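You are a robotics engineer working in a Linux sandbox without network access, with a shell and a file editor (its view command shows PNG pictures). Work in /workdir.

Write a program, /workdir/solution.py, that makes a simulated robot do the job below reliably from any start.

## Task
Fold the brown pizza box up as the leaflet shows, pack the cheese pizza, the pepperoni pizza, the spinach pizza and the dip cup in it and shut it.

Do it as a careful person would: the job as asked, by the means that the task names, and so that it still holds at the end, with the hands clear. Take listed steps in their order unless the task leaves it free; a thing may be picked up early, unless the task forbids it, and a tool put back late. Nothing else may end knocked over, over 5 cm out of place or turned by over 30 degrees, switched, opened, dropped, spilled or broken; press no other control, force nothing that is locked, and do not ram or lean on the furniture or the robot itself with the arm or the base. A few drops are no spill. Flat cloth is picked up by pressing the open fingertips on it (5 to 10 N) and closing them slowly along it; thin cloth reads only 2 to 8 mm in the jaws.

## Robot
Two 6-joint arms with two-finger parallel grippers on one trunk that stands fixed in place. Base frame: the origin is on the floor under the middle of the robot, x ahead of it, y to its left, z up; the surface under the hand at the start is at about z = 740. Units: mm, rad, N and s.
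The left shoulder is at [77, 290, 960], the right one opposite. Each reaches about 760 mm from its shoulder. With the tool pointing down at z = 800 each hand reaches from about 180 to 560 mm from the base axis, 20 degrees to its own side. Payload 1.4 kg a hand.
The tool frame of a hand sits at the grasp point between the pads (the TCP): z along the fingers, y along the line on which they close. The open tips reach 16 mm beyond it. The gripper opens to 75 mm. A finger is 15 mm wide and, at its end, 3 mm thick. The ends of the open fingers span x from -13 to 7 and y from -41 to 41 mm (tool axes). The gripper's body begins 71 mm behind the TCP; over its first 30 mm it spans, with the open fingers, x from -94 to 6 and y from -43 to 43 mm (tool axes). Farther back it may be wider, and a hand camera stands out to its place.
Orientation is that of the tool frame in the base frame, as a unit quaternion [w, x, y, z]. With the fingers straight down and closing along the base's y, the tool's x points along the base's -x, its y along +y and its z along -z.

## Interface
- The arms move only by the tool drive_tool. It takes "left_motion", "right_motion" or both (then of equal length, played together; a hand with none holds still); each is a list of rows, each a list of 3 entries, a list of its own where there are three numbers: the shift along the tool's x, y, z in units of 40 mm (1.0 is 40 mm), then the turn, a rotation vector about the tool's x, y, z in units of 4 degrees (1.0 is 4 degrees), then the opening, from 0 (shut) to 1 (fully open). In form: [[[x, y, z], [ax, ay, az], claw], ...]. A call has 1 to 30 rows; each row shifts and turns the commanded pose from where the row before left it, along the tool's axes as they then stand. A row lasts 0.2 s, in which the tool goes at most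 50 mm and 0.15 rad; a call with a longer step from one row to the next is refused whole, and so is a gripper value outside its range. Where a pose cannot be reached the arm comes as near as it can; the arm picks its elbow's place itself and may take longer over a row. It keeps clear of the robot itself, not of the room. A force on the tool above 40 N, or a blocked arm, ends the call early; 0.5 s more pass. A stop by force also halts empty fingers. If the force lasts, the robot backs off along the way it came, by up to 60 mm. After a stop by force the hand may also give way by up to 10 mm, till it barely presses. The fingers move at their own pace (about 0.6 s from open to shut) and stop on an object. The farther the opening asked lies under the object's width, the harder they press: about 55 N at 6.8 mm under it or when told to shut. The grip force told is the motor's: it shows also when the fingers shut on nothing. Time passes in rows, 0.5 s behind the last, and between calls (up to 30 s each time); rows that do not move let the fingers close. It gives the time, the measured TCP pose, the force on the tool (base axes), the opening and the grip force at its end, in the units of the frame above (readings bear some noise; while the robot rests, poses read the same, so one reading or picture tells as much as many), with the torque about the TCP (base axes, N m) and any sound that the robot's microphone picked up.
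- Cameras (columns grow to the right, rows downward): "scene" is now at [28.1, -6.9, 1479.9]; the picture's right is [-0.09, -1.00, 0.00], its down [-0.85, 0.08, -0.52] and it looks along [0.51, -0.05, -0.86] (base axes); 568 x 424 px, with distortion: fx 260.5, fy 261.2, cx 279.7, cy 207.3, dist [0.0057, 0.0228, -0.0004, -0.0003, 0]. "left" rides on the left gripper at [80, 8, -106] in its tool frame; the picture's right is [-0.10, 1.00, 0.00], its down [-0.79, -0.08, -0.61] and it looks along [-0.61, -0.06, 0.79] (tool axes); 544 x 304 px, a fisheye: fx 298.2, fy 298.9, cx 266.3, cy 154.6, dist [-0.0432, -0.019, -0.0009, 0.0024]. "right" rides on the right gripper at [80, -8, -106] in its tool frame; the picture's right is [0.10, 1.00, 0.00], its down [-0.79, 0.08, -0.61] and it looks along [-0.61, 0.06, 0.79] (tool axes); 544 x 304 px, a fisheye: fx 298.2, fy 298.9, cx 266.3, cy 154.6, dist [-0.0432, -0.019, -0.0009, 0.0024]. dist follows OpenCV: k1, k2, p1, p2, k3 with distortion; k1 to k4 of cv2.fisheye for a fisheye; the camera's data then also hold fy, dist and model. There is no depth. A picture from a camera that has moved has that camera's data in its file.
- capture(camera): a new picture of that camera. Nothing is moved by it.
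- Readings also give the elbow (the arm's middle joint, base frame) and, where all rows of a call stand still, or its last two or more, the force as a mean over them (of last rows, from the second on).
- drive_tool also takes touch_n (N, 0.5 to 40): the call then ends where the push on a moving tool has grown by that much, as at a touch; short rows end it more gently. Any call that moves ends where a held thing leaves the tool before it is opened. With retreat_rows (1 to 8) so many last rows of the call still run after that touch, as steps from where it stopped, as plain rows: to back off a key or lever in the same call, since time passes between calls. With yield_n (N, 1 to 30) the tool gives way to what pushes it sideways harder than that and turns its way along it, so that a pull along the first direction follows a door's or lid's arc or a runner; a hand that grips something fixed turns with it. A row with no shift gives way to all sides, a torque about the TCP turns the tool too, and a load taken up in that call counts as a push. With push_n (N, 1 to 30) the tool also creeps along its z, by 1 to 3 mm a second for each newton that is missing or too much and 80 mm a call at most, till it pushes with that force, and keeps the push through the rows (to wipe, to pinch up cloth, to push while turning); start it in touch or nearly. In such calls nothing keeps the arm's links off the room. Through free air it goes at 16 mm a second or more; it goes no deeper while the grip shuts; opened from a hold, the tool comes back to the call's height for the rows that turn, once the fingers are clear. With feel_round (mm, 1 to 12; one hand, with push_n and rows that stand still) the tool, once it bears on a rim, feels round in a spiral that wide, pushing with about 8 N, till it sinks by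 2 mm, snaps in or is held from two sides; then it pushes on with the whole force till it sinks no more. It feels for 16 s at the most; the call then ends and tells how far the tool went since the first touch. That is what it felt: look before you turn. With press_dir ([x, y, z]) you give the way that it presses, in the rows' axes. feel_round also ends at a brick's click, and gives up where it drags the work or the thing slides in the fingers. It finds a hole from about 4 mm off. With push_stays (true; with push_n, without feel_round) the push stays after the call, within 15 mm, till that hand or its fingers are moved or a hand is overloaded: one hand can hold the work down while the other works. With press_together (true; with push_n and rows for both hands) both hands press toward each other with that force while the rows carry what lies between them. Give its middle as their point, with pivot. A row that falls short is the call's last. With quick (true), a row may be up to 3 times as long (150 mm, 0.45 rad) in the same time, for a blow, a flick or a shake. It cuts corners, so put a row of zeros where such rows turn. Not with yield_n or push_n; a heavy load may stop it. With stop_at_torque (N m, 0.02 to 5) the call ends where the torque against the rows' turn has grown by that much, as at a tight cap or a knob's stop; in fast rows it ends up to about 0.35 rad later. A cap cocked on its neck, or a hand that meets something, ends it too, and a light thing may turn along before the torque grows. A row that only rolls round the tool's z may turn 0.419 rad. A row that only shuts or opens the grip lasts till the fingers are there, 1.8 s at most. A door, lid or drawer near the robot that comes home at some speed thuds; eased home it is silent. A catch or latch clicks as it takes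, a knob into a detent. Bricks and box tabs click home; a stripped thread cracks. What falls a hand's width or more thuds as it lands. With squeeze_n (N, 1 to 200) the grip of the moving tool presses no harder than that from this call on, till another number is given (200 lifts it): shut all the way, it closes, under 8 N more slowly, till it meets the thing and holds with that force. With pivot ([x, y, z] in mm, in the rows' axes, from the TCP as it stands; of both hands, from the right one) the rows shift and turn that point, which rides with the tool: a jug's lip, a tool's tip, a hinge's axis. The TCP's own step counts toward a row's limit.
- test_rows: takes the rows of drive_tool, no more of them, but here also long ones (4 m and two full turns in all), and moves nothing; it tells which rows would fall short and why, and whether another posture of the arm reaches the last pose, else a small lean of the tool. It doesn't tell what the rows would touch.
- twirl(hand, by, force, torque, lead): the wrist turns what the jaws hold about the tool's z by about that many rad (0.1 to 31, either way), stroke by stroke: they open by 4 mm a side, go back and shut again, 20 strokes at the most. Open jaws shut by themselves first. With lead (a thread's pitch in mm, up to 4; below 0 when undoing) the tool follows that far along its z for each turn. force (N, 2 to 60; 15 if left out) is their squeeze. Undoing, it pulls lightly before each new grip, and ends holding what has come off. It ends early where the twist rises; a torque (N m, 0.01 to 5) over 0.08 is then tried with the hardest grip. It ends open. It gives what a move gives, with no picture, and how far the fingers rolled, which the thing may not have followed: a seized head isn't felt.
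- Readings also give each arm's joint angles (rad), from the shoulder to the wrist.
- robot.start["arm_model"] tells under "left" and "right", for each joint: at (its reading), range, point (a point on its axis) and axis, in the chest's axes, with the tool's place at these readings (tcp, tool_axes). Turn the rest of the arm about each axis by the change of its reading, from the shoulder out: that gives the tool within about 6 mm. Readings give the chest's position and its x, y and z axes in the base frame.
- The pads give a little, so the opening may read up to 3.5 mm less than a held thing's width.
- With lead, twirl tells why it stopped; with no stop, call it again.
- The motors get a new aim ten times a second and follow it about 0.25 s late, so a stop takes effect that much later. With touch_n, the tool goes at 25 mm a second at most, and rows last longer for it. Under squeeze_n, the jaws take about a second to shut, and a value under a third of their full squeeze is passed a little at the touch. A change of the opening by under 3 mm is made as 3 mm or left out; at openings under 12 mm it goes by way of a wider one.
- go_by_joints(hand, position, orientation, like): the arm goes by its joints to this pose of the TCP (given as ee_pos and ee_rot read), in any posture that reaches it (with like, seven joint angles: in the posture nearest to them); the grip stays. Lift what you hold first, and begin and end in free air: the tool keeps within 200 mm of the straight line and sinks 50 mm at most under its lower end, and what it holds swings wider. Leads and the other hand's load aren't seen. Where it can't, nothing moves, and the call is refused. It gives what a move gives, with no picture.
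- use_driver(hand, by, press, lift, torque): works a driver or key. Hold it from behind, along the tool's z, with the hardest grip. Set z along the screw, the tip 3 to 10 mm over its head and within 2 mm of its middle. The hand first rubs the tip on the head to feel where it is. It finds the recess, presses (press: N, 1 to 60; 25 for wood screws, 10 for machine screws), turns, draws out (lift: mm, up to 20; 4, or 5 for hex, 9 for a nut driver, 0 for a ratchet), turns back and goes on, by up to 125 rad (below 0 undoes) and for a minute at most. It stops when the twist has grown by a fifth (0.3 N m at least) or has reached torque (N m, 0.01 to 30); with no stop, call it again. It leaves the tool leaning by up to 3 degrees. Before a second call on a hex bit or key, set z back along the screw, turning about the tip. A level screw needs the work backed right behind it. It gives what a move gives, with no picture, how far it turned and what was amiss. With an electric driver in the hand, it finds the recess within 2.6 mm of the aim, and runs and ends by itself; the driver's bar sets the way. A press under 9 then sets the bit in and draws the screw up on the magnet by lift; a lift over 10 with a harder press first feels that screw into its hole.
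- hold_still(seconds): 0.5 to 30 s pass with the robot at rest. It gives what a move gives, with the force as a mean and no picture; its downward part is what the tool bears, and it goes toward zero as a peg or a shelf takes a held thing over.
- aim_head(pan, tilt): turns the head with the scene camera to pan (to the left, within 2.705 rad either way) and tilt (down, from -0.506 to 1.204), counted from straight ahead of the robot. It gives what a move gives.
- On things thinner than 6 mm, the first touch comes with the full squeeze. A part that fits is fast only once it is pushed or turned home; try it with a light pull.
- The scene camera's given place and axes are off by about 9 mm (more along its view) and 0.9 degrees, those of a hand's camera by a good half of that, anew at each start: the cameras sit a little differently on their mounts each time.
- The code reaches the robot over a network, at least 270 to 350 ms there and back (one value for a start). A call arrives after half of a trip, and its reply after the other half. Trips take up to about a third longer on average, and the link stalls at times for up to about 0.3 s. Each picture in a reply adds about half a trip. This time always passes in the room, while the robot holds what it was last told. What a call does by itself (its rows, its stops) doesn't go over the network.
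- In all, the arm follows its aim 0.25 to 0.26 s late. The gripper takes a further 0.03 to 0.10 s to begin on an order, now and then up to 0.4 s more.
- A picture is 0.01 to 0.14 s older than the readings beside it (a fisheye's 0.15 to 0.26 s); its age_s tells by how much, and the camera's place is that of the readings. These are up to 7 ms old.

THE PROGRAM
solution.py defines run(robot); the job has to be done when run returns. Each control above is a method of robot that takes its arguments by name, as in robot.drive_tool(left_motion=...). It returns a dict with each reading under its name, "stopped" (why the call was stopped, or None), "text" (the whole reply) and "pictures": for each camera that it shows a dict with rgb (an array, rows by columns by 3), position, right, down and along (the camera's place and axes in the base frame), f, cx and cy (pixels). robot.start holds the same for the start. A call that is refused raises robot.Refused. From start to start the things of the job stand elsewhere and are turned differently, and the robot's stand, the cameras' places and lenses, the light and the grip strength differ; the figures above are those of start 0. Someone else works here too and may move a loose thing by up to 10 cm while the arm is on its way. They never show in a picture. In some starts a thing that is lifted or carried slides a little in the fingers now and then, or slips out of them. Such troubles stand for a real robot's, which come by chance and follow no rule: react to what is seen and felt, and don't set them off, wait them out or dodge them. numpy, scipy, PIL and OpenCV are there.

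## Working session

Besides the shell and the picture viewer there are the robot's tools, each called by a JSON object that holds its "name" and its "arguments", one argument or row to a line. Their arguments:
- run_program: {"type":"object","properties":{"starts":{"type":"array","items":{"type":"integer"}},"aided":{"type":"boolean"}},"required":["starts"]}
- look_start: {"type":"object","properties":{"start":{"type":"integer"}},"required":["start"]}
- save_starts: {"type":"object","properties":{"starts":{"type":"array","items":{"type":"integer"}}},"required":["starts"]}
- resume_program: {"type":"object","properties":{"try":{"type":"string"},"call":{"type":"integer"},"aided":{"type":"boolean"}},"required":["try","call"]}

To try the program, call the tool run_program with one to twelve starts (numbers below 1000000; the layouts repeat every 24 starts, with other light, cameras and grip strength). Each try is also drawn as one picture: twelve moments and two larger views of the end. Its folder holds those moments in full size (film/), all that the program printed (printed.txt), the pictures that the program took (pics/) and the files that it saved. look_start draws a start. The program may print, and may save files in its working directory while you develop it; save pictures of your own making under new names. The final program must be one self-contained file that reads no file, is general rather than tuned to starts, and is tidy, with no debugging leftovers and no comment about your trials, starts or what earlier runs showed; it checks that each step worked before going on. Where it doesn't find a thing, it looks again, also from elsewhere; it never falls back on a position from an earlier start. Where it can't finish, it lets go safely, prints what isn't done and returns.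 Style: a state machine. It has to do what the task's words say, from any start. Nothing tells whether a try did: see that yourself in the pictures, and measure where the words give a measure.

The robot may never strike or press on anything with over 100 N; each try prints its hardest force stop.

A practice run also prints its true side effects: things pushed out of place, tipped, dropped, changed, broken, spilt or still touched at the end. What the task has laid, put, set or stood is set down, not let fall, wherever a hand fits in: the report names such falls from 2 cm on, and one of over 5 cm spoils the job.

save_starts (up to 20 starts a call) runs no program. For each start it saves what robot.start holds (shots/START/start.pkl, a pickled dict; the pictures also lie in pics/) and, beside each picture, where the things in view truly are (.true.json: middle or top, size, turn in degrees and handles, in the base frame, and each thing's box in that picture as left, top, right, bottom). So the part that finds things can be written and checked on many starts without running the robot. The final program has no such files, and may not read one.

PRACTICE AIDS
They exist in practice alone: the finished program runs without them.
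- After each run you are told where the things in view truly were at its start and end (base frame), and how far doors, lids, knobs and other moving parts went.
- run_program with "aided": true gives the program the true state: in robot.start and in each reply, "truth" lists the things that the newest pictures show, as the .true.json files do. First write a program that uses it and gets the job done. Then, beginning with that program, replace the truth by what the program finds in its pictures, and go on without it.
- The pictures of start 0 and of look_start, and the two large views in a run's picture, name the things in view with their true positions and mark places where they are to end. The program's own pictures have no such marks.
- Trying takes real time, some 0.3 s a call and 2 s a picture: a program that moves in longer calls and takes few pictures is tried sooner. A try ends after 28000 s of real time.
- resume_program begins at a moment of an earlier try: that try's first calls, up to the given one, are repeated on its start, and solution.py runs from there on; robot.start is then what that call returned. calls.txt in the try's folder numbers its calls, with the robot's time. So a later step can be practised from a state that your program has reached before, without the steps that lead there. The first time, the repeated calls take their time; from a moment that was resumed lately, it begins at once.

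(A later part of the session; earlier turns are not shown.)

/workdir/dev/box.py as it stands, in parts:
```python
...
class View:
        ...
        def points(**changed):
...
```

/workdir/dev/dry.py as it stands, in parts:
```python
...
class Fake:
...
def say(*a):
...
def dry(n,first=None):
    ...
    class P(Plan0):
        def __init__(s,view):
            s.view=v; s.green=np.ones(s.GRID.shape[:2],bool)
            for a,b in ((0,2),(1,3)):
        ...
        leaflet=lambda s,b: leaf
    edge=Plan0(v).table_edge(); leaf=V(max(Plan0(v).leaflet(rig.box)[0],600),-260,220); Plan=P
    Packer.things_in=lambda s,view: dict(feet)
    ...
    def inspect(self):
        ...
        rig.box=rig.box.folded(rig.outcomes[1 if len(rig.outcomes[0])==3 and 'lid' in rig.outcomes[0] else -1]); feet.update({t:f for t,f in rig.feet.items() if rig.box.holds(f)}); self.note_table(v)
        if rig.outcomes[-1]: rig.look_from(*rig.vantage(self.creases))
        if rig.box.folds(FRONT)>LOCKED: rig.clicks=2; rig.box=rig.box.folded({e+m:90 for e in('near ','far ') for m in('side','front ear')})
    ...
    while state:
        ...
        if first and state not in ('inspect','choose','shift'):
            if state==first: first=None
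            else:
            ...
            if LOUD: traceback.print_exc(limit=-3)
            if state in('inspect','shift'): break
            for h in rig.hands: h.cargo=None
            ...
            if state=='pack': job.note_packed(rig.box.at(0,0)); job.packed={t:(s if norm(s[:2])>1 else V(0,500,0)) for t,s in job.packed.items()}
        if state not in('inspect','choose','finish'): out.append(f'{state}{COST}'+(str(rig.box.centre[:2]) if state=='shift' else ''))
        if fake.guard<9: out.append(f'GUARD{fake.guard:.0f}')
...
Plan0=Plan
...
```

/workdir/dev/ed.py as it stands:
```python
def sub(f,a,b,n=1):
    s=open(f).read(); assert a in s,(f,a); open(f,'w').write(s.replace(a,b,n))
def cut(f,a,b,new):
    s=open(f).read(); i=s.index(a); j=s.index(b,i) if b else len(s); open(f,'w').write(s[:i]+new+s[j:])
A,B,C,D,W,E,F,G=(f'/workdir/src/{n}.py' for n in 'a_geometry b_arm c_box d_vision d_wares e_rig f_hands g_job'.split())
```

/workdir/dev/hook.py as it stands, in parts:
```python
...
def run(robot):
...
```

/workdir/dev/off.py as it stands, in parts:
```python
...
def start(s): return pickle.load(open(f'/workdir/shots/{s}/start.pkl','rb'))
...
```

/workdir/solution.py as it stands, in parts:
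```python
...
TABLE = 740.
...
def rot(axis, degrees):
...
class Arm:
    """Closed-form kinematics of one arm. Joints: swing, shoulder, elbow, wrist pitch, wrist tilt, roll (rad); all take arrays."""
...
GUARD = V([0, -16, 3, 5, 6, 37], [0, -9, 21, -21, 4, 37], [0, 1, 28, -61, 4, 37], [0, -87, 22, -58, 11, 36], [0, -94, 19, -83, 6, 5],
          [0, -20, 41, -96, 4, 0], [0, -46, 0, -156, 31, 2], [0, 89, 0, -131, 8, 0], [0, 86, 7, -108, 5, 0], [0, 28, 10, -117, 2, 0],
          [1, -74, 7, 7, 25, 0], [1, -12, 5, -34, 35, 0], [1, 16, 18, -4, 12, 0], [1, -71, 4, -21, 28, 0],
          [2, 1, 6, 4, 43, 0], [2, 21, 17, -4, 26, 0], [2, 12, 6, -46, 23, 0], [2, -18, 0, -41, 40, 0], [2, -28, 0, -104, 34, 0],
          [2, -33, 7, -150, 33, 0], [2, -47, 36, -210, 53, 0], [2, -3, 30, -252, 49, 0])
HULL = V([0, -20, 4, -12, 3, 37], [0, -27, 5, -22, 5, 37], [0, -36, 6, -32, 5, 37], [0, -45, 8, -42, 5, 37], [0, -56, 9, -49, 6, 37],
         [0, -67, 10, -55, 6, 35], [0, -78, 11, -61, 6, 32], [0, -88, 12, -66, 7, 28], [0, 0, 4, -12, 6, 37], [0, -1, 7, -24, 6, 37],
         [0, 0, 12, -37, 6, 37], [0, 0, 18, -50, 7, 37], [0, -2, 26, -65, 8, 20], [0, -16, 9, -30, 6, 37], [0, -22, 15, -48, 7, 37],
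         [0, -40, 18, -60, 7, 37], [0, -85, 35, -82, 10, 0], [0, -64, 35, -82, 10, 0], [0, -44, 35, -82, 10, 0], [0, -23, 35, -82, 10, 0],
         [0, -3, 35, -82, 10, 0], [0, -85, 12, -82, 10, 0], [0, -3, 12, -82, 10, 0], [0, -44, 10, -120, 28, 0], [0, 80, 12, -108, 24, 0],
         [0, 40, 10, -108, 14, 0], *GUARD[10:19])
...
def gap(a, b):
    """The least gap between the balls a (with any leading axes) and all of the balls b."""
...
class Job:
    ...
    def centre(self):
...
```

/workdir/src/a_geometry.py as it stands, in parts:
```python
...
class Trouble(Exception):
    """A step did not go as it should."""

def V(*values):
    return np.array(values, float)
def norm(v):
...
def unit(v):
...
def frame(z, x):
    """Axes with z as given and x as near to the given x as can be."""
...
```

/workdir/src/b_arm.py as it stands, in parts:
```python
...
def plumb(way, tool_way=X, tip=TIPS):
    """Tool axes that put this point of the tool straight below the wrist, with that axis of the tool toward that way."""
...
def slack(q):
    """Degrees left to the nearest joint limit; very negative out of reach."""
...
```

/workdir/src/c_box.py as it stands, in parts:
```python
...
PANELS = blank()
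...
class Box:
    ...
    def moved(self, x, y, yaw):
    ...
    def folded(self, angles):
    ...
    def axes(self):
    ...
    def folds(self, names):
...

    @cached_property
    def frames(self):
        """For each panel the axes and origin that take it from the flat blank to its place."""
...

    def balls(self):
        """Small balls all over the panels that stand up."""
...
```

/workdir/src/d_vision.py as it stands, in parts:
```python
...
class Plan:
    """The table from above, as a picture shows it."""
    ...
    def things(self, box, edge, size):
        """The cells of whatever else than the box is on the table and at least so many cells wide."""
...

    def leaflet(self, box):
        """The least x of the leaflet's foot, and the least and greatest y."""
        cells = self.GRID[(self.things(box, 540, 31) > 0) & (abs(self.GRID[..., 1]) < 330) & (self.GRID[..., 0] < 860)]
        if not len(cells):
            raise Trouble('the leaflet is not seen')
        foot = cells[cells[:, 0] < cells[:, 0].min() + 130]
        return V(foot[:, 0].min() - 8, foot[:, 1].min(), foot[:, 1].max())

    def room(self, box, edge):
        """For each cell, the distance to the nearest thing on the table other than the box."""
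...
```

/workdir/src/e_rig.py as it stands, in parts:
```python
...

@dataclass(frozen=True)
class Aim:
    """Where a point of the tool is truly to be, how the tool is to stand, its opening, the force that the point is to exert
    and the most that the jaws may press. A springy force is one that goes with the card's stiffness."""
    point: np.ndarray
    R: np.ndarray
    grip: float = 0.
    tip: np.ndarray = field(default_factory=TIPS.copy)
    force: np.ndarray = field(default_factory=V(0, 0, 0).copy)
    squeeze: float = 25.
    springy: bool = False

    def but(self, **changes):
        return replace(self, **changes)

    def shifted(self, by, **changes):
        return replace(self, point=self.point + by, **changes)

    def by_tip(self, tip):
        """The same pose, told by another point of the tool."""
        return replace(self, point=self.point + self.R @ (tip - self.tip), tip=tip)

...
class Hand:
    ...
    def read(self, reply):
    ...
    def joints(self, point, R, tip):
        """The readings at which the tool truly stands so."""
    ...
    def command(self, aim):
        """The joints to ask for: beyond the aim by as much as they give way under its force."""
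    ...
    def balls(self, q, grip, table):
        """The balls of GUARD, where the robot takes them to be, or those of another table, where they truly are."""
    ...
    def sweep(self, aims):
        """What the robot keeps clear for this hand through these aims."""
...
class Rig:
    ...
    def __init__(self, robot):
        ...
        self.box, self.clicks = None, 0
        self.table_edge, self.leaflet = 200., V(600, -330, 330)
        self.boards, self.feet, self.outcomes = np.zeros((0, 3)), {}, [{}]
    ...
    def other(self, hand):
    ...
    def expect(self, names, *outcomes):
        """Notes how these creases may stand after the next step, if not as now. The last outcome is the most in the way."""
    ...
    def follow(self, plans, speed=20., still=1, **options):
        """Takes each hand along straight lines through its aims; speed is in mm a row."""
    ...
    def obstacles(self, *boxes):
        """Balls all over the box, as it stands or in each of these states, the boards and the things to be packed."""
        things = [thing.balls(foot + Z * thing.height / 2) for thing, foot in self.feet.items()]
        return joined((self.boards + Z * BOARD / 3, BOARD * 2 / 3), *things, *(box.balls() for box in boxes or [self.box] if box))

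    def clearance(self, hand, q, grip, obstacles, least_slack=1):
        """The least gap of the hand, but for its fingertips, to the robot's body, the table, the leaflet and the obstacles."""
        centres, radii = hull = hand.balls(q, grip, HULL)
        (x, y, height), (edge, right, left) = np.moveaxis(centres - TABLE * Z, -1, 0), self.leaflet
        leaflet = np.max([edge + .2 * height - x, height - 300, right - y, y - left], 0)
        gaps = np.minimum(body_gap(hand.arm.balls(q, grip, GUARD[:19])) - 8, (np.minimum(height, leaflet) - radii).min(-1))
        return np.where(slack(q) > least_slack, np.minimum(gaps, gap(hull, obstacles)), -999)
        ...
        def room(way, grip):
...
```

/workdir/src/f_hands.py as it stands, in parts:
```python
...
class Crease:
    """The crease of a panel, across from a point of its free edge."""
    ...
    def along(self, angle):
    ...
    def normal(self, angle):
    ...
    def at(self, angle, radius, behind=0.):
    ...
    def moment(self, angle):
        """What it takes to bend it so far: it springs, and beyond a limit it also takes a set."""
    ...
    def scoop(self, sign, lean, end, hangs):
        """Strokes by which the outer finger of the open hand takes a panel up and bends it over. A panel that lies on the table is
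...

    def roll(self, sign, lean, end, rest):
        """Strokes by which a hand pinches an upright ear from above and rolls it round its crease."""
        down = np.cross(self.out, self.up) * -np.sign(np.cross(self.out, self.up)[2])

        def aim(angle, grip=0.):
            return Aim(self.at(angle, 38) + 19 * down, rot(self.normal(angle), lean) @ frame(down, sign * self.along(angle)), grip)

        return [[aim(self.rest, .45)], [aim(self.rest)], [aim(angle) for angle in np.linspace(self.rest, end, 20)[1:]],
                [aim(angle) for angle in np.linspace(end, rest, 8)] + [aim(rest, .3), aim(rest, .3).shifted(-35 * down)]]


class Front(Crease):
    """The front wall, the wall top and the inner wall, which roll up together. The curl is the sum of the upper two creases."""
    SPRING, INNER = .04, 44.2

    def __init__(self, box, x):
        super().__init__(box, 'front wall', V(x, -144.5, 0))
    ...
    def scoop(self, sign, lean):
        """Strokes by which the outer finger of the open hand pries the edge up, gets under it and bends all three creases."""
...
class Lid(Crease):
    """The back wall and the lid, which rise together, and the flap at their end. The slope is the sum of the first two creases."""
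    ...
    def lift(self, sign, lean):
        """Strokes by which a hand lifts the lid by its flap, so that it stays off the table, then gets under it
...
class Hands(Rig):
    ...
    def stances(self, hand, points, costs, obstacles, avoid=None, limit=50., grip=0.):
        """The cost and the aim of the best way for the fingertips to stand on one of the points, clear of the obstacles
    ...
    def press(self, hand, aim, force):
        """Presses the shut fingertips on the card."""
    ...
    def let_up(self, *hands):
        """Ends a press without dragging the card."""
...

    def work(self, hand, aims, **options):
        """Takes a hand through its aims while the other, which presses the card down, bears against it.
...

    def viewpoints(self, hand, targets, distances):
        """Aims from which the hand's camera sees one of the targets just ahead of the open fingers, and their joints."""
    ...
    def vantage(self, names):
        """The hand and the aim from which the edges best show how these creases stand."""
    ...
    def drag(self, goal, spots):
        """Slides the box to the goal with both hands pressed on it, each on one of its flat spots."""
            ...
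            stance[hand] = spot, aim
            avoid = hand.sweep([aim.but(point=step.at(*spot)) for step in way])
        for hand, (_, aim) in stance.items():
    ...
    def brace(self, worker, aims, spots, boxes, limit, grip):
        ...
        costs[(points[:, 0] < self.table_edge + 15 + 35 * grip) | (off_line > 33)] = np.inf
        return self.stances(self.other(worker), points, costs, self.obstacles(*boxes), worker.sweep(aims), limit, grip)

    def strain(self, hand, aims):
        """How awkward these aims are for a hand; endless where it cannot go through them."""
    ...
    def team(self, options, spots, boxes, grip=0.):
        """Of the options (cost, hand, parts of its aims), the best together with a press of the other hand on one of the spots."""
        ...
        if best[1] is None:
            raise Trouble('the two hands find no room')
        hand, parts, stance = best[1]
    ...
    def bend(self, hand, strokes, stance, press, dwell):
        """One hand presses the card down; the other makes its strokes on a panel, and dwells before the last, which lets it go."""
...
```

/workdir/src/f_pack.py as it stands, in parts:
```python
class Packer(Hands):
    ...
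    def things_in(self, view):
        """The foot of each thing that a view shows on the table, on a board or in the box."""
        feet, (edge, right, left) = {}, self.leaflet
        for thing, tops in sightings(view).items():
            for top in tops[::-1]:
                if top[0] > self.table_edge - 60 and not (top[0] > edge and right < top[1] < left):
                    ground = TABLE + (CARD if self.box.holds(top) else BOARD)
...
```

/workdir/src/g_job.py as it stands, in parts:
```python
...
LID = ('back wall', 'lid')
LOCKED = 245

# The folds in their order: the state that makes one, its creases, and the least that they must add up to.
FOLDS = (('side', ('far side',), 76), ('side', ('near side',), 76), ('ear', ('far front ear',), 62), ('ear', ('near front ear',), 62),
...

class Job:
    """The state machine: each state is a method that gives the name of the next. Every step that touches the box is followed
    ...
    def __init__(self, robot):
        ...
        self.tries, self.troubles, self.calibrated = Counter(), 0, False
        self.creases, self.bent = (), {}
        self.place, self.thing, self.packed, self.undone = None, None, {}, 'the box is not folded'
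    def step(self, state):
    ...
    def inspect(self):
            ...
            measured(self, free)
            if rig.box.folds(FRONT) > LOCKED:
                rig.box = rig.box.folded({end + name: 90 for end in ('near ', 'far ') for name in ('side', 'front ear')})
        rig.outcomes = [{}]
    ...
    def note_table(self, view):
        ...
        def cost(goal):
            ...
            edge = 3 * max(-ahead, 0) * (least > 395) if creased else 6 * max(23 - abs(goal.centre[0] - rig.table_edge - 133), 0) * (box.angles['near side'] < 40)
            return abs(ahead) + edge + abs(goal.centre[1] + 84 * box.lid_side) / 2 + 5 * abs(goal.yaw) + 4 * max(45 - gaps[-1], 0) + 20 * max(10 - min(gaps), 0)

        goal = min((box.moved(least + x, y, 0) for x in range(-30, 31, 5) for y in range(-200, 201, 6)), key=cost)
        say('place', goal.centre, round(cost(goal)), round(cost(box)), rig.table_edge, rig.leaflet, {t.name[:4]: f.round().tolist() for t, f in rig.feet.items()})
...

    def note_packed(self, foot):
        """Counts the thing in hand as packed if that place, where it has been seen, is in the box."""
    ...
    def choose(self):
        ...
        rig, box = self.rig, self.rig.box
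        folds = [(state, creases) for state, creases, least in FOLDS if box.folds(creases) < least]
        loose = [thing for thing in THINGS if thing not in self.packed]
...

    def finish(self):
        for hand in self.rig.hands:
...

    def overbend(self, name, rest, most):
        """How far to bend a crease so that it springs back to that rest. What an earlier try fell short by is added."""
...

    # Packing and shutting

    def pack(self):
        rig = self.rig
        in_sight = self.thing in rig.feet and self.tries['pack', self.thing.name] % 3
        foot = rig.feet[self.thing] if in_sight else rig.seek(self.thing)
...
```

```bash
cd /workdir; cat > /tmp/t.py <<'E'
exec(open('/workdir/dev/off.py').read())
a=Arm(1)
for tilt in (36,42,47,51,54,57,60):
    R=rot(Y,-tilt)@frame(-Z,-X); xs=np.arange(600,850.); P=np.c_[xs,0*xs+300,0*xs+762.5]-R@PADS
    q=a.joints(P,R); out=[]
    for lim in (2,0,-6,-8.2): 
        ok=slack(q)>lim; out.append(xs[ok].max()-60)
    c,r=a.balls(q[ok][-1],1.,HULL); g,gr=a.balls(q[ok][-1],1.,GUARD)
    print(tilt,out,(c[:,2]-r).min()-740,(g[7:22,2]-gr[7:22]).min()-740)
s=start(17); print({k:(j['range'] ) for k,j in enumerate(s['arm_model']['left']['joints'])} if 'joints' in s['arm_model']['left'] else s['arm_model']['left'])
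E
python3 /tmp/t.py; cat > /tmp/t2.py <<'E'
__name__='x'
exec(open('/workdir/dev/dry.py').read())
old=Fake.drive_tool
def d(s,**k):
    s.guard=99; r=old(s,**k)
    if s.guard<12: print('guard',round(s.guard),[f.name for f in traceback.extract_stack()[-6:-1]])
    return r
Fake.drive_tool=d
dry(15,'wing')
E
python3 /tmp/t2.py | cut -c1-200
```

```text
36 [np.float64(643.0), np.float64(644.0), np.float64(645.0), np.float64(645.0)] 34.88615913019555 63.00225889282933
42 [np.float64(667.0), np.float64(668.0), np.float64(669.0), np.float64(669.0)] 33.32977150546594 48.31498786732061
47 [np.float64(686.0), np.float64(686.0), np.float64(688.0), np.float64(688.0)] 21.198864060982487 35.81074185127579
51 [np.float64(700.0), np.float64(700.0), np.float64(702.0), np.float64(702.0)] 11.3652751903345 25.7023994216014
54 [np.float64(709.0), np.float64(710.0), np.float64(711.0), np.float64(711.0)] 3.9463172164697653 18.092215250228946
57 [np.float64(718.0), np.float64(719.0), np.float64(720.0), np.float64(720.0)] -3.4875687343118216 10.480407858024591
60 [np.float64(727.0), np.float64(727.0), np.float64(729.0), np.float64(729.0)] -10.9160068973423 2.8878406799601635
{'at': [-0.5332, 0.09442, 0.0, 1.66644, 1.37986, 1.5769, -0.52377], 'range': [[-2.58309, 3.01942], [-1.53589, 2.05949], [0.0, 0.0], [0.03491, 3.05433], [-1.53589, 1.53589], [0.03491, 3.10669], [-2.05949, 2.05949]], 'point': [[60.0, 300.0, -40.9], [77.2, 310.1, 0.0], [77.2, 310.1, 0.0], [98.7, 322.8, 262.8], [315.7, 450.8, 275.4], [349.7, 471.0, 201.4], [315.6, 451.1, 166.1]], 'axis': [[0.0, 0.0, -1.0], [-0.5082, 0.8612, 0.0], [0.0, 0.0, 0.0], [-0.5082, 0.8612, 0.0], [-0.5082, 0.8612, 0.0], [0.8612, 0.5082, 0.0007], [0.0026, -0.0057, 1.0]], 'slides': [False, False, False, False, False, False, False], 'tcp': [271.3, 451.4,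 35.2], 'tool_axes': [[-1.0, -0.0093, 0.0025], [-0.0093, 0.9999, 0.0057], [-0.0026, 0.0057, -1.0]]}
guard 3 ['raise_panel', 'bend', 'work', 'follow', 'play']
The box is folded, packed and shut.
15 242.0 shift[ 400. -146.] wing3.5 wing3.5 flap1.4 pack(1.4,12) pack(0.7,0) pack(3.1,22) pack(2.2,30) !!raise_lid: the two hands find no room  raise_lid shut t=502 cpu=38
```

```bash
cd /workdir; python3 - <<'E'
exec(open('/workdir/dev/ed.py').read())
P='/workdir/src/f_pack.py'
sub(A,'''def V(*values):''','''class NoRoom(Trouble):
    """A step cannot be done where the box stands."""


def V(*values):''')
cut(D,"    def leaflet(self, box):","    def room(self",'''    def leaflet(self, box):
        """For each column, the least x of the leaflet's foot there and close by."""
        cells = cv2.dilate(self.things(box, 540, 31), np.ones((17, 17))) & self.things(box, 540, 4)
        cells = cv2.dilate(cells, np.ones((1, 17)))
        return np.where(cells.any(0), self.GRID[cells.argmax(0), 0, 0], 1000)

''')
sub(E,"self.table_edge, self.leaflet = 200., V(600, -330, 330)","self.table_edge, self.leaflet = 200., np.full(Plan.GRID.shape[1], 600.)")
cut(E,"        (x, y, height), (edge, right, left) =","        gaps = np.minimum(body_gap",'''        height = centres[..., 2] - TABLE
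        leaflet = np.maximum(self.before_leaflet(centres) + .2 * height, height - 300)
''')
sub(E,'''    def clearance(self''','''    def before_leaflet(self, points):
        return np.interp(points[..., 1], Plan.GRID[0, :, 1], self.leaflet) - points[..., 0]

    def clearance(self''')
sub(P,"feet, (edge, right, left) = {}, self.leaflet","feet = {}")
sub(P,"not (top[0] > edge and right < top[1] < left)","self.before_leaflet(top) > -10")
cut(F,"    def work(self","    def viewpoints(self",'''    def bearing(self, stance, aims):
        """The aims of a working hand and of the other, which presses the card down and bears against it.
        The level part of each force is turned toward that other hand, so that the box does not swing round."""
        pairs = []
        for aim in aims:
            level, toward = aim.force * [1, 1, 0], unit((stance.point - aim.point) * [1, 1, 0])
            if not stance.grip and level @ toward > .8 * norm(level) > 0:
                level = toward * (level @ level) / (level @ toward)
            pairs.append((aim.but(force=level + aim.force[2] * Z), stance.but(force=stance.force[2] * Z - .6 * level)))
        return zip(*pairs)

    def work(self, hand, aims, **options):
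        holder = self.other(hand)
        self.follow(dict(zip((hand, holder), self.bearing(holder.aim, aims))), **options)

''')
cut(F,"        return self.stances(self.other(worker), points","    def strain(self",'''        hands, (centres, radii) = (worker, self.other(worker)), worker.sweep(aims)
        for margin in (0, 8, 16, 30):
            cost, stance = self.stances(hands[1], points, costs, self.obstacles(*boxes), (centres, radii + margin), limit, grip)
            if not stance or min(gap(*(hand.balls(hand.command(aim), aim.grip, GUARD) for hand, aim in zip(hands, pair)))
                                 for pair in zip(*self.bearing(stance.but(force=-25 * Z), aims))) > 13:
                return cost, stance
        return limit, None

''')
sub(F,"raise Trouble('the two hands find no room')","raise NoRoom('the two hands find no room')")
sub(F,"hand.sweep([aim.but(point=step.at(*spot)) for step in way])","hand.sweep([aim.but(point=step.at(*spot)) for step in way])")
s=open(G).read()
i=s.index('# The folds in their order'); j=s.index('class Job:')
s=s[:i]+'''
@dataclass(frozen=True)
class Fold:
    """A step of the leaflet."""
    plan: str               # the method that plans it
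    creases: tuple
    least: float            # what they add up to when it is done
    rest: float = 0.        # where a single crease should come to rest
    most: float = 0.        # how far it may be bent for that


FOLDS = (*(Fold('plan_side', (end + 'side',), 76, 83, 160) for end in ENDS_OF_BOX),
         *(Fold('plan_ear', (end + 'front ear',), 62, 88, 165) for end in ENDS_OF_BOX),
         Fold('plan_front', FRONT, 80), Fold('plan_tuck', FRONT, LOCKED),
         *(Fold('plan_ear', (end + 'back ear',), 66, 88, 165) for end in ENDS_OF_BOX),
         *(Fold('plan_wing', (end + 'wing',), 88, 95, 172) for end in ENDS_OF_BOX),
         Fold('plan_flap', ('flap',), 46, 54, 125))
LID_UP = Fold('plan_lid', LID, 35)


'''+s[j:]
s=s.replace("LOCKED = 245\n","ENDS_OF_BOX = ('far ', 'near ')\nLOCKED = 245\n").replace("for end in ('near ', 'far ') for name","for end in ENDS_OF_BOX for name")
open(G,'w').write(s)
sub(G,"self.creases, self.bent = (), {}","self.fold, self.farther, self.places = None, Counter(), []")
sub(G,"rig.vantage(self.creases)","rig.vantage(self.fold.creases)")
sub(G,'''            if rig.box.folds(FRONT) > LOCKED:
''','''            short = self.fold.rest - rig.box.folds(self.fold.creases)
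            if 0 < short < .3 * self.fold.rest:
                self.farther[self.fold] += short / SET
            if rig.box.folds(FRONT) > LOCKED:
''')
sub(G,"LOCKED = 245\n","LOCKED = 245            # the least sum of the front's creases with the tabs in their slots\nSET = .65               # the share of a bend, beyond its first 11 degrees, that stays\n")
sub(G,"            return abs(ahead) + edge + abs(goal.centre[1]","            leaflet = 4 * max(130 - rig.before_leaflet(np.array([goal.at(91, y) for y in range(-150, 330, 30)])).min(), 0) * (not creased)\n            return abs(ahead) + edge + leaflet + abs(goal.centre[1]")
cut(G,"        goal = min((box.moved(least + x","    def note_packed",'''        self.places = sorted((box.moved(least + x, y, 0) for x in range(-40, 31, 5) for y in range(-204, 205, 6)), key=cost)
        say('place', self.places[0].centre, round(cost(self.places[0])), round(cost(box)), rig.table_edge, rig.leaflet.min(), {t.name[:4]: f.round().tolist() for t, f in rig.feet.items()})
        self.place = self.places[0] if cost(box) > cost(self.places[0]) + (35 if box.angles['far side'] < 40 else 55) else None
        self.places = [place for place in self.places if cost(place) < cost(self.places[0]) + 250]

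''')
cut(G,"        folds = [(state, creases)","    def finish(self",'''        folds = [fold for fold in FOLDS if box.folds(fold.creases) < fold.least]
        loose = [thing for thing in THINGS if thing not in self.packed]
        self.fold = folds[0] if folds else LID_UP
        if folds:
            state, what = 'seat' if box.folds(FRONT) > LOCKED and rig.clicks < 2 and not self.tries['seat', self.fold] else 'make_fold', self.fold
            self.undone = f'the {what.creases[0]} is not folded, nothing is packed and the box is not shut'
        elif loose:
            state, self.thing, what = 'pack', loose[0], loose[0]
            self.undone = f'not packed: {", ".join(thing.name for thing in loose)}; the box is not shut'
        elif box.folds(LID) < 176.5:
            state = 'make_fold' if box.folds(LID) < LID_UP.least else 'shut' if box.folds(LID) < 168 else 'press_lid'
            what, self.undone = LID_UP, 'the box is not shut'
        else:
            return 'finish'
        if self.place and box.folds(LID) < 10 and self.tries['shift', what] < 3 and not self.tries['make_room', what]:
            state = 'shift'
        self.tries[state, what] += 1
        return state if self.tries[state, what] <= self.MOST_TRIES else 'give_up'

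''')
sub(G,"self.tries['pack', self.thing.name]","self.tries['pack', self.thing]")
cut(G,"    def overbend(self","    # Packing and shutting",'''    def make_fold(self):
        try:
            plan = getattr(self, self.fold.plan)()
        except NoRoom:
            return 'make_room'
        self.rig.bend(*plan)
        return 'inspect'

    def make_room(self):
        """Finds the best place for the box at which the hands can make the fold."""
        rig, box, tried = self.rig, self.rig.box, [self.rig.box]
        self.tries['make_room', self.fold] += 1
        for place in self.places:
            if len(tried) < 20 and min(norm(place.centre - other.centre) for other in tried) > 17:
                tried.append(place)
                rig.box = box.moved(*place.centre[:2], 0)
                try:
                    getattr(self, self.fold.plan)()
                    self.place = rig.box
                    return 'shift'
                except NoRoom:
                    continue
                finally:
                    rig.box, rig.outcomes = box, [{}]
        return 'give_up'

    def shift(self):
        floor = [(0, 2)] if self.packed else [(x, y) for x in range(-70, 71, 20) for y in (-70, -40, -10)]
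        self.rig.drag(self.place, [floor, [(x, y) for x in range(-70, 71, 20) for y in (230, 260)]])
        return 'inspect'

    def seat(self):
        """Presses the inner wall right down, so that its tabs click home."""
        rig = self.rig
        aims = [(hand, Aim(rig.box.at(0, -91, 52), plumb(way * rig.box.axes[:, 1]), .8)) for hand in rig.hands for way in (1, -1)]
        hand, aim = min(aims, key=lambda pair: rig.strain(pair[0], pair[1:]) + norm(pair[1].point - pair[0].arm.base) / 100)
        rig.press(hand, aim, 32)
        rig.let_up(hand)
        return 'inspect'

    # The plan for a fold is the working hand, its strokes, the other hand's stance and press, and the seconds to hold the bend.

    def overbend(self):
        return min(self.fold.rest / SET + 11 + self.farther[self.fold], self.fold.most)

    def plan_panel(self, edges, spots):
        """Takes a panel up at one of these points of its edge and bends it over, while the other hand presses on one of the spots."""
        rig, (name,), angle = self.rig, self.fold.creases, self.overbend()
        creases = [Crease(rig.box, name, V(*edge, 0)) for edge in edges]
        options = [(abs(lean) / 12, hand, crease.scoop(sign, lean, angle, crease.at(0, crease.width + 10)[0] < rig.table_edge))
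                   for hand in rig.hands for crease in creases for lean in (0, -14, 14) for sign in (1, -1)]
        return *rig.team(options, spots, [rig.box.folded({name: a}) for a in (45, 90, angle)]), 28, 12

    def plan_side(self):
        name, = self.fold.creases
        sign = PANELS[name][2][0]
        self.rig.expect([name.replace('side', part) for part in ('side', 'front ear', 'back ear')], (40, -12, -12), (83, -12, -12))
        return self.plan_panel([(140 * sign, y) for y in range(-60, 61, 30)], [(x * sign, y) for x in range(-35, 26, 15) for y in range(-80, 81, 20)])

    def plan_wing(self):
        sign = PANELS[self.fold.creases[0]][2][0]
        self.rig.expect(self.fold.creases, [45], [96])
        return self.plan_panel([(127.7 * sign, y) for y in range(215, 291, 25)], [(x * sign, y) for x in range(-35, 26, 15) for y in range(170, 311, 20)])

    def plan_flap(self):
        self.rig.expect(self.fold.creases, [28], [60])
        return self.plan_panel([(x, 367) for x in (-30, 0, 30)], [(x, y) for x in range(-40, 41, 20) for y in range(195, 271, 15)])

    def plan_ear(self):
        rig, (name,), angle = self.rig, self.fold.creases, self.overbend()
        toward = PANELS[name][2][1]
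        crease = Crease(rig.box, name, V(138 * np.sign(PANELS[name][3][0, 0]), 127 * toward, 0))
        options = [((lean / 20) ** 2, hand, crease.roll(sign, lean, angle, self.fold.rest))
                   for hand in rig.hands for lean in (0, -12, 12, -24, 24) for sign in (1, -1)]
        spots = [(x, y) for x in range(-40, 41, 20) for y in ((0, 20, 40, 60, 80) if toward < 0 else (-50, -30, 200, 230, 260, 290))]
        rig.expect([name], [45], [88])
        return *rig.team(options, spots, [rig.box.folded({name: a}) for a in (90, angle)], grip=.8), 16, 12

    def team_for_front(self, strokes, rows):
        rig = self.rig
        options = [(abs(lean) / 12 + abs(x) / 25, hand, strokes(Front(rig.box, x), sign, lean))
                   for hand in rig.hands for x in (0, -15, 15) for lean in (0, -14, 14) for sign in (1, -1)]
        boxes = [rig.box.folded(dict(zip(FRONT, (90, a, a)))) for a in (30, 50)]
        return rig.team(options, [(x, y) for x in range(-40, 41, 20) for y in rows], boxes, grip=.8)

    def plan_front(self):
        self.rig.expect(FRONT, (22, 15, 0), (52, 47, 2))
        return *self.team_for_front(Front.scoop, range(-10, 61, 14)), 18, 10

    def plan_tuck(self):
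        self.rig.clicks = 0
        self.rig.expect(FRONT, (55, 55, 35), (88, 75, 60), (90, 83, 96))
        return *self.team_for_front(Front.tuck, (60, 80, 120, 160)), 20, 1

    def plan_lid(self):
        rig = self.rig
        options = [(abs(lean) / 12, hand, Lid(rig.box).lift(sign, lean)) for hand in rig.hands for lean in (0, -14, 14) for sign in (1, -1)]
        boxes = [rig.box.folded(dict(zip(LID, angles))) for angles in ((45, 30), (90, 28))]
        rig.expect(LID, (14, 8), (42, 11))
        return *rig.team(options, [(x, y) for x in (-8, 0, 8) for y in (-12, -4, 4)], boxes), 15, 5

''')
Y='/workdir/dev/dry.py'
sub(Y,"rig.vantage(self.creases)","rig.vantage(self.fold.creases)")
sub(Y,"leaf=V(max(Plan0(v).leaflet(rig.box)[0],600),-260,220)","leaf=np.where(abs(Plan0.GRID[0,:,1]+20)<260,np.maximum(Plan0(v).leaflet(rig.box),605),1000)")
sub(Y,"out.append(f'{state}{COST}'","out.append(f'{job.fold.plan[5:] if state==\"make_fold\" else state}{COST}'")
sub(Y,"if state==first: first=None","if first in (state,job.fold.plan[5:] if state=='make_fold' else ''): first=None")
sub(Y,"            if state in('inspect','shift'): break","            if state in('inspect','shift') or len(out)>40: break")
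E
(timeout 570 python3 dev/dry.py 20 15 17 2>&1 | grep -v "^The box" > /tmp/a.txt &
timeout 570 python3 dev/dry.py 18 5 19 2 2>&1 | grep -v "^The box" > /tmp/b.txt; wait); cat /tmp/a.txt /tmp/b.txt | cut -c1-600
```

```text
20 218.0 shift[385.  72.] side2.9 side3.2 ear2.1 ear5.7 front2.7 tuck1.7 ear3.9 ear1.7 wing2.8 wing4.6 flap1.4 pack(2.6,12) pack(2.8,22) pack(5.6,36) pack(0.3,12) lid5.2 shut t=1193 cpu=110
15 242.0 shift[ 400. -144.] side3.7 side3.3 ear2.1 ear3.1 front2.7 tuck1.7 ear make_room4.8 shift[ 355. -126.] ear4.8 shift[ 395. -144.] ear1.6 wing3.4 wing4.3 flap1.4 pack(1.4,12) pack(0.7,0) pack(3.1,22) pack(2.4,30) lid make_room6.5 shift[ 355. -126.] lid5.9 shut t=1297 cpu=135
17 346.0 shift[395. -84.] side4.1 side2.8 ear2.2 ear4.3 front3.1 tuck1.7 ear5.7 ear1.7 wing3.4 wing3.1 flap1.4 shift[448. -84.] pack(5.6,36) pack(7.4,42) !!pack: the spinach pizza cannot be taken into the box  pack pack(2.7,22) lid make_room5.4 shift[448. -66.] lid5.8 shut t=1223 cpu=84
18 219.59999999999997 shift[ 395. -132.] side3.2 side3.3 ear2.0 ear3.4 front2.7 tuck1.7 ear make_room5.1 shift[ 355. -132.] ear5.1 ear1.7 wing3.3 wing make_room4.5 shift[ 395. -132.] wing4.5 flap1.4 pack(1.4,12) pack(0.4,0) pack(3.2,22) pack(2.4,12) lid make_room6.1 shift[ 375. -114.] lid5.9 shut t=1307 cpu=184
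5 330.0 shift[385. -84.] side2.7 side2.7 ear2.0 ear4.4 front3.1 tuck1.8 ear4.7 ear1.7 wing3.0 wing3.0 flap1.4 shift[432. -84.] pack(4.2,30) pack(0.0,0) pack(5.7,36) pack(2.4,12) lid5.9 shut t=1198 cpu=80
Not finished: the far back ear is not folded, nothing is packed and the box is not shut
19 330.0 shift[ 395. -162.] side3.4 side2.7 ear2.0 ear2.6 front3.2 tuck1.7 ear make_room give_up t=507 cpu=33
2 238.0 shift[395. -84.] side3.9 side3.3 ear2.2 ear4.3 front2.7 tuck1.7 ear5.7 ear1.7 wing3.0 wing4.2 flap1.4 pack(5.2,36) pack(3.8,22) pack(0.8,12) pack(2.2,0) lid5.5 shut t=1186 cpu=115
```

```bash
cd /workdir; python3 - <<'E'
exec(open('/workdir/dev/ed.py').read())
cut(F,"    def roll(self, sign","class Front",'''    def roll(self, sign, lean, end, rest):
        """Strokes by which a hand takes an upright ear loosely between its fingers, from above, and rolls it round its crease."""
        down = np.cross(self.out, self.up) * -np.sign(np.cross(self.out, self.up)[2])

        def aim(angle, grip=.2, pushes=1):
            R = lean @ frame(down, sign * self.along(angle))
            play = max(6 - 10 * abs(R[:, 2] @ self.normal(angle)) / (R[:, 2] @ down), 0)
            return Aim(self.at(angle, 38, -play * pushes) + 9.5 * down, R, grip, V(2, 0, 6))

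        way = [aim(angle) for angle in np.linspace(self.rest, end, 20)[1:]]
        way[-1] = way[-1].but(force=self.normal(end) * self.moment(end) / 38)
        return [[aim(self.rest, .5, 0)], [aim(self.rest, .2, 0)], way,
                [aim(angle, .2, 0) for angle in np.linspace(end, rest, 8)] + [aim(rest, .35, 0), aim(rest, .35, 0).shifted(-35 * down)]]


''')
sub(G,'''        options = [((lean / 20) ** 2, hand, crease.roll(sign, lean, angle, self.fold.rest))
                   for hand in rig.hands for lean in (0, -12, 12, -24, 24) for sign in (1, -1)]
''','''        options = [((tilt / 18) ** 2, hand, crease.roll(sign, rot(np.cross(crease.foot - hand.arm.base, Z), tilt), angle, self.fold.rest))
                   for hand in rig.hands for tilt in (0, 10, 20, 30) for sign in (1, -1)]
''')
sub(C,"    def balls(self):","    @cached_property\n    def balls(self):")
sub(E,"box.balls() for box","box.balls for box")
E
cat > /tmp/t2.py <<'E'
__name__='x'
exec(open('/workdir/dev/dry.py').read())
import cProfile,pstats
cProfile.run('dry(19)','/tmp/prof'); pstats.Stats('/tmp/prof').sort_stats('cumtime').print_stats(28)
E
python3 /tmp/t2.py | cut -c1-250
```

```text
Not finished: the box is not shut
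19 330.0 shift[ 395. -162.] side3.4 side2.7 ear1.5 ear2.6 front3.2 tuck1.7 ear3.5 ear2.0 wing3.4 wing3.0 flap1.4 shift[ 432. -144.] pack(1.0,12) pack(2.5,0) pack(4.4,30) pack(2.2,30) lid make_room give_up t=1040 cpu=94
Mon Dec 28 06:44:52 2026    /tmp/prof

         53183431 function calls (53007785 primitive calls) in 94.170 seconds

   Ordered by: cumulative time
   List reduced from 529 to 28 due to restriction <28>

   ncalls  tottime  percall  cumtime  percall filename:lineno(function)
        1    0.000    0.000   94.172   94.172 {built-in method builtins.exec}
        1    0.000    0.000   94.172   94.172 <string>:1(<module>)
        1    0.001    0.001   94.172   94.172 <string>:37(dry)
       12    0.002    0.000   48.031    4.003 <string>:191(make_fold)
       31    0.004    0.000   39.365    1.270 <string>:386(team)
       18    0.003    0.000   39.228    2.179 <string>:54(inspect)
        5    0.002    0.000   37.919    7.584 <string>:236(plan_panel)
       78    0.009    0.000   37.385    0.479 <string>:361(brace)
     5619    9.032    0.002   36.715    0.007 <string>:87(gap)
       82    0.141    0.002   35.801    0.437 <string>:205(stances)
       18    0.061    0.003   35.576    1.976 <string>:128(note_table)
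    55962    2.276    0.000   35.314    0.001 <string>:143(cost)
  1326577   11.116    0.000   26.453    0.000 <string>:40(spin)
  1067253    2.219    0.000   24.548    0.000 <string>:75(axes)
     5636   24.121    0.004   24.121    0.004 {built-in method scipy.spatial._distance_pybind.cdist_euclidean}
  1109567    1.613    0.000   23.308    0.000 <string>:48(rot)
   898672    1.842    0.000   23.155    0.000 <string>:79(at)
        2    0.004    0.002   22.749   11.375 <string>:250(plan_wing)
     1038    0.158    0.000   21.072    0.020 <string>:214(clearance)
        2    0.004    0.002   13.465    6.732 <string>:244(plan_side)
   254741    0.124    0.000   11.957    0.000 {built-in method builtins.sorted}
  1433166    3.361    0.000   11.575    0.000 <string>:35(unit)
  1464130    1.035    0.000    8.216    0.000 <string>:31(norm)
  1813822    5.766    0.000    5.766    0.000 {method 'reduce' of 'numpy.ufunc' objects}
    30816    0.545    0.000    5.108    0.000 <string>:21(links)
      334    0.083    0.000    4.706    0.014 <string>:159(play)
```

```bash
cd /workdir; ls; ls src dev; wc -l src/*; cat dev/b.sh; cat dev/hook.py
```

```text
dev
pics
runs
shots
solution.py
src
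start0
dev:
D.npy
angles.py
b.sh
base.py
bot.py
box.py
cam.py
crop.py
dry.py
e1.py
e10.py
e11.py
e2.py
e3.py
e4.py
e5.py
e6.py
e7.py
e8.py
e9.py
ed.py
fake.py
fitguard.py
fitpair.py
fitpair2.py
fitpair3.py
fitpair4.py
fitpair5.py
hook.py
kin.py
last.sh
lib0.py
mk.sh
model.py
mont.py
off.py
p.sh

src:
a_geometry.py
b_arm.py
c_box.py
d_vision.py
d_wares.py
e_rig.py
f_hands.py
f_pack.py
g_job.py
    68 src/a_geometry.py
   108 src/b_arm.py
   138 src/c_box.py
   243 src/d_vision.py
    77 src/d_wares.py
   361 src/e_rig.py
   426 src/f_hands.py
   171 src/f_pack.py
   326 src/g_job.py
  1918 total
#!/bin/bash
# b.sh [stop-before-state] [run-dir call [first-state]]
cd /workdir; cat src/[a-z]_*.py dev/hook.py > solution.py
python3 - "$@" >> solution.py <<'P'
import sys,base64,glob,os
print('MOST =',os.environ.get('MOST',999)); print('PEEK =',os.environ.get('PEEK',0))
a=sys.argv[1:]+['']*4
print(f'LAST = {a[0]!r}; FIRST = {a[3]!r}')
if a[1]: print(f'RESUME = ({int(a[2])}, {base64.b64encode(__import__("zlib").compress(open(glob.glob(f"/workdir/runs/{a[1]}*/ck{int(a[2]):04d}.pkl")[0],"rb").read()))!r})')
else: print('RESUME = None')
P
python3 -c "compile(open('/workdir/solution.py').read(),'s','exec')"


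# ---- development only
import pickle, base64, sys, traceback
np.set_printoptions(precision=1, suppress=True, linewidth=200)
TRUE = {}
def true_name(n, side):
    n = n[16:].replace('lid wing', 'wing').replace('lid flap', 'flap')
    for a, b in (('left ', 'near '), ('right ', 'far '))  if side > 0 else (('left ', 'far '), ('right ', 'near ')):
        if n.startswith(a): return b + n[len(a):]
    return n
class Spy:
    def __init__(s, robot, n): s.r = robot; s.start = robot.start; s.n = n; s.Refused = robot.Refused; s.last = robot.start; s.take(robot.start); s.log = open('detail.txt', 'a')
    def take(s, r):
        for t in r.get('truth', []): TRUE[t['name']] = dict(t, call=s.n)
    def __getattr__(s, name):
        def call(**kw):
            r = getattr(s.r, name)(**kw); s.n += 1; s.take(r); s.last = r; s.clock = r.get('clock', getattr(s, '_c', 0)); s._c = s.clock
            for l in r.get('text', '').split('\n'):
                if 'leant' in l or l.startswith('heard'): print(f'#{s.n}', l)
            return r
        if name.startswith('_'): raise AttributeError(name)
        return call
def true_angles(job, fresh=True):
    return {true_name(n, job.rig.box.lid_side): t['now'] for n, t in TRUE.items() if 'now' in t and (not fresh or t['call'] == job.rig.robot.n)}
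def true_pose(job):
    t = TRUE['brown pizza box']; return V(*t['centre'][:2], t['yaw'] if job.rig.box.lid_side > 0 else t['yaw'] % 360 - 180)
JOB = None
def log(*a): print(f'#{JOB.rig.robot.n}', *a, file=JOB.rig.robot.log, flush=True)
def say(*a):
    log(*a)
    if a[0] not in QUIET: print(f'#{JOB.rig.robot.n}', *a)
QUIET = ('whereabouts', 'place', 'team', 'disc', 'slope', 'width', 'transfer', 'moved px', '')
def tell(hand, tag=''):
    b = JOB.rig.box; now = hand.now(hand.aim.tip)
    say(tag, hand.name[0], 'tip', (now.point - b.centre) @ b.axes, 'off', (now.point - hand.aim.point) @ b.axes, 'load', hand.load() @ b.axes, 'F', hand.force, 'w', hand.width)
def show(tag=''):
    if not TRUE: return
    new = {k: round(v) for k, v in true_angles(JOB).items() if abs(v - SHOWN.get(k, 0)) > 1.5}; SHOWN.update(new)
    say(tag, 'TRUE', true_pose(JOB), TRUE['brown pizza box']['tilt'], new)
SHOWN = {}
def peek(hand, tag, level=1):
    if TRUE and PEEK > level: JOB.rig.view(hand); show(tag)
def truly(thing): return V(*TRUE[thing.name]['centre']) - Z * thing.height / 2 if thing.name in TRUE else ''
def measured(job, free):
    T = true_angles(job, False); say('measured', {n: (round(job.rig.box.angles[n]), round(T.get(n, -99))) for n in free}); show('')
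_view = Rig.view
def view_hook(self, hand=None):
    v = _view(self, hand)
    if JOB.rig.box is not None:
        pickle.dump(dict(p=v.p, R=v.R, depends=v.depends, noise=v.noise, doubt=self.doubt, box=dict(centre=self.box.centre, yaw=self.box.yaw, lid_side=self.box.lid_side, angles=self.box.angles), true=true_angles(JOB, False) if TRUE else None, fresh=true_angles(JOB) if TRUE else None,
                         pose=true_pose(JOB) if TRUE else None, rgb=v.rgb, f=v.f, c=v.c, dist=v.dist, fisheye=v.fisheye), open(f'view{self.robot.n:04d}.pkl', 'wb'))
    return v
Rig.view = view_hook
_fit = Rig.fit
def fit_hook(self, view, *a, **k):
    ok = _fit(self, view, *a, **k); b = self.box
    (say if view.share < .7 else log)('fit', 'hand' if view.fisheye else 'scene', f'{view.share:.2f}', V(*b.centre[:2], b.yaw), 'err', V(*b.centre[:2], b.yaw) - true_pose(JOB) if 'brown pizza box' in TRUE else '')
    return ok
Rig.fit = fit_hook
_follow = Rig.follow
def follow_hook(self, plans, *a, **k):
    try: _follow(self, plans, *a, **k)
    finally:
        who = sys._getframe(1); who = who.f_back if who.f_code.co_name in ('move', 'work') else who
        for hand in plans:
            b = self.box; now = hand.now(hand.aim.tip)
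            print(f'#{self.robot.n}', who.f_code.co_name, hand.name[0], 'aim', (hand.aim.point - b.centre) @ b.axes, 'off', (now.point - hand.aim.point) @ b.axes, 'f', hand.aim.force @ b.axes, 'load', hand.load() @ b.axes, 'F', hand.force @ b.axes, 'w', hand.width, self.robot.last.get('heard', ''), *[l for l in self.robot.last['text'].split('\n') if 'leant' in l], file=self.robot.log, flush=True)
Rig.follow = follow_hook
def thing_named(n): return next(t for t in THINGS if t.name == n)
class Pk(pickle.Pickler):
    def reducer_override(s, o):
        if isinstance(o, View): return object.__new__, (View,), dict(f=o.f, c=o.c, dist=o.dist, fisheye=o.fisheye, rgb=o.rgb[..., :0].copy(), hidden=o.hidden.astype(np.uint8))
        return (thing_named, (o.name,)) if isinstance(o, Thing) else NotImplemented
    def persistent_id(s, o): return ('cls', 'thing_named') if o is thing_named else 'robot' if isinstance(o, Spy) else ('cls', o.__name__) if isinstance(o, type) and globals().get(o.__name__) is o and o.__name__ != 'Rotation' else None
def run(robot):
    global JOB
    import io
    if RESUME:
        class Un(pickle.Unpickler):
            def persistent_load(s, k): return spy if k == 'robot' else globals()[k[1]]
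        spy = Spy(robot, RESUME[0]); JOB, state, old = Un(io.BytesIO(__import__('zlib').decompress(base64.b64decode(RESUME[1])))).load(); TRUE.update({k: v for k, v in old.items() if k not in TRUE}); state = FIRST or state; JOB.rig.__dict__.setdefault('clicks', 0)
    else:
        spy = Spy(robot, 0); JOB = Job(spy); state = 'survey'
    count = 0
    while state and state != LAST and (count := count + 1) <= MOST:
        try: state = JOB.step(state)
        except Exception: traceback.print_exc(limit=-3, file=sys.stdout); return
        if state not in ('inspect', 'choose'): Pk(open(f'ck{spy.n:04d}.pkl', 'wb')).dump((JOB, state, TRUE)); say(f'== {state} t={spy.clock:.0f}')
```

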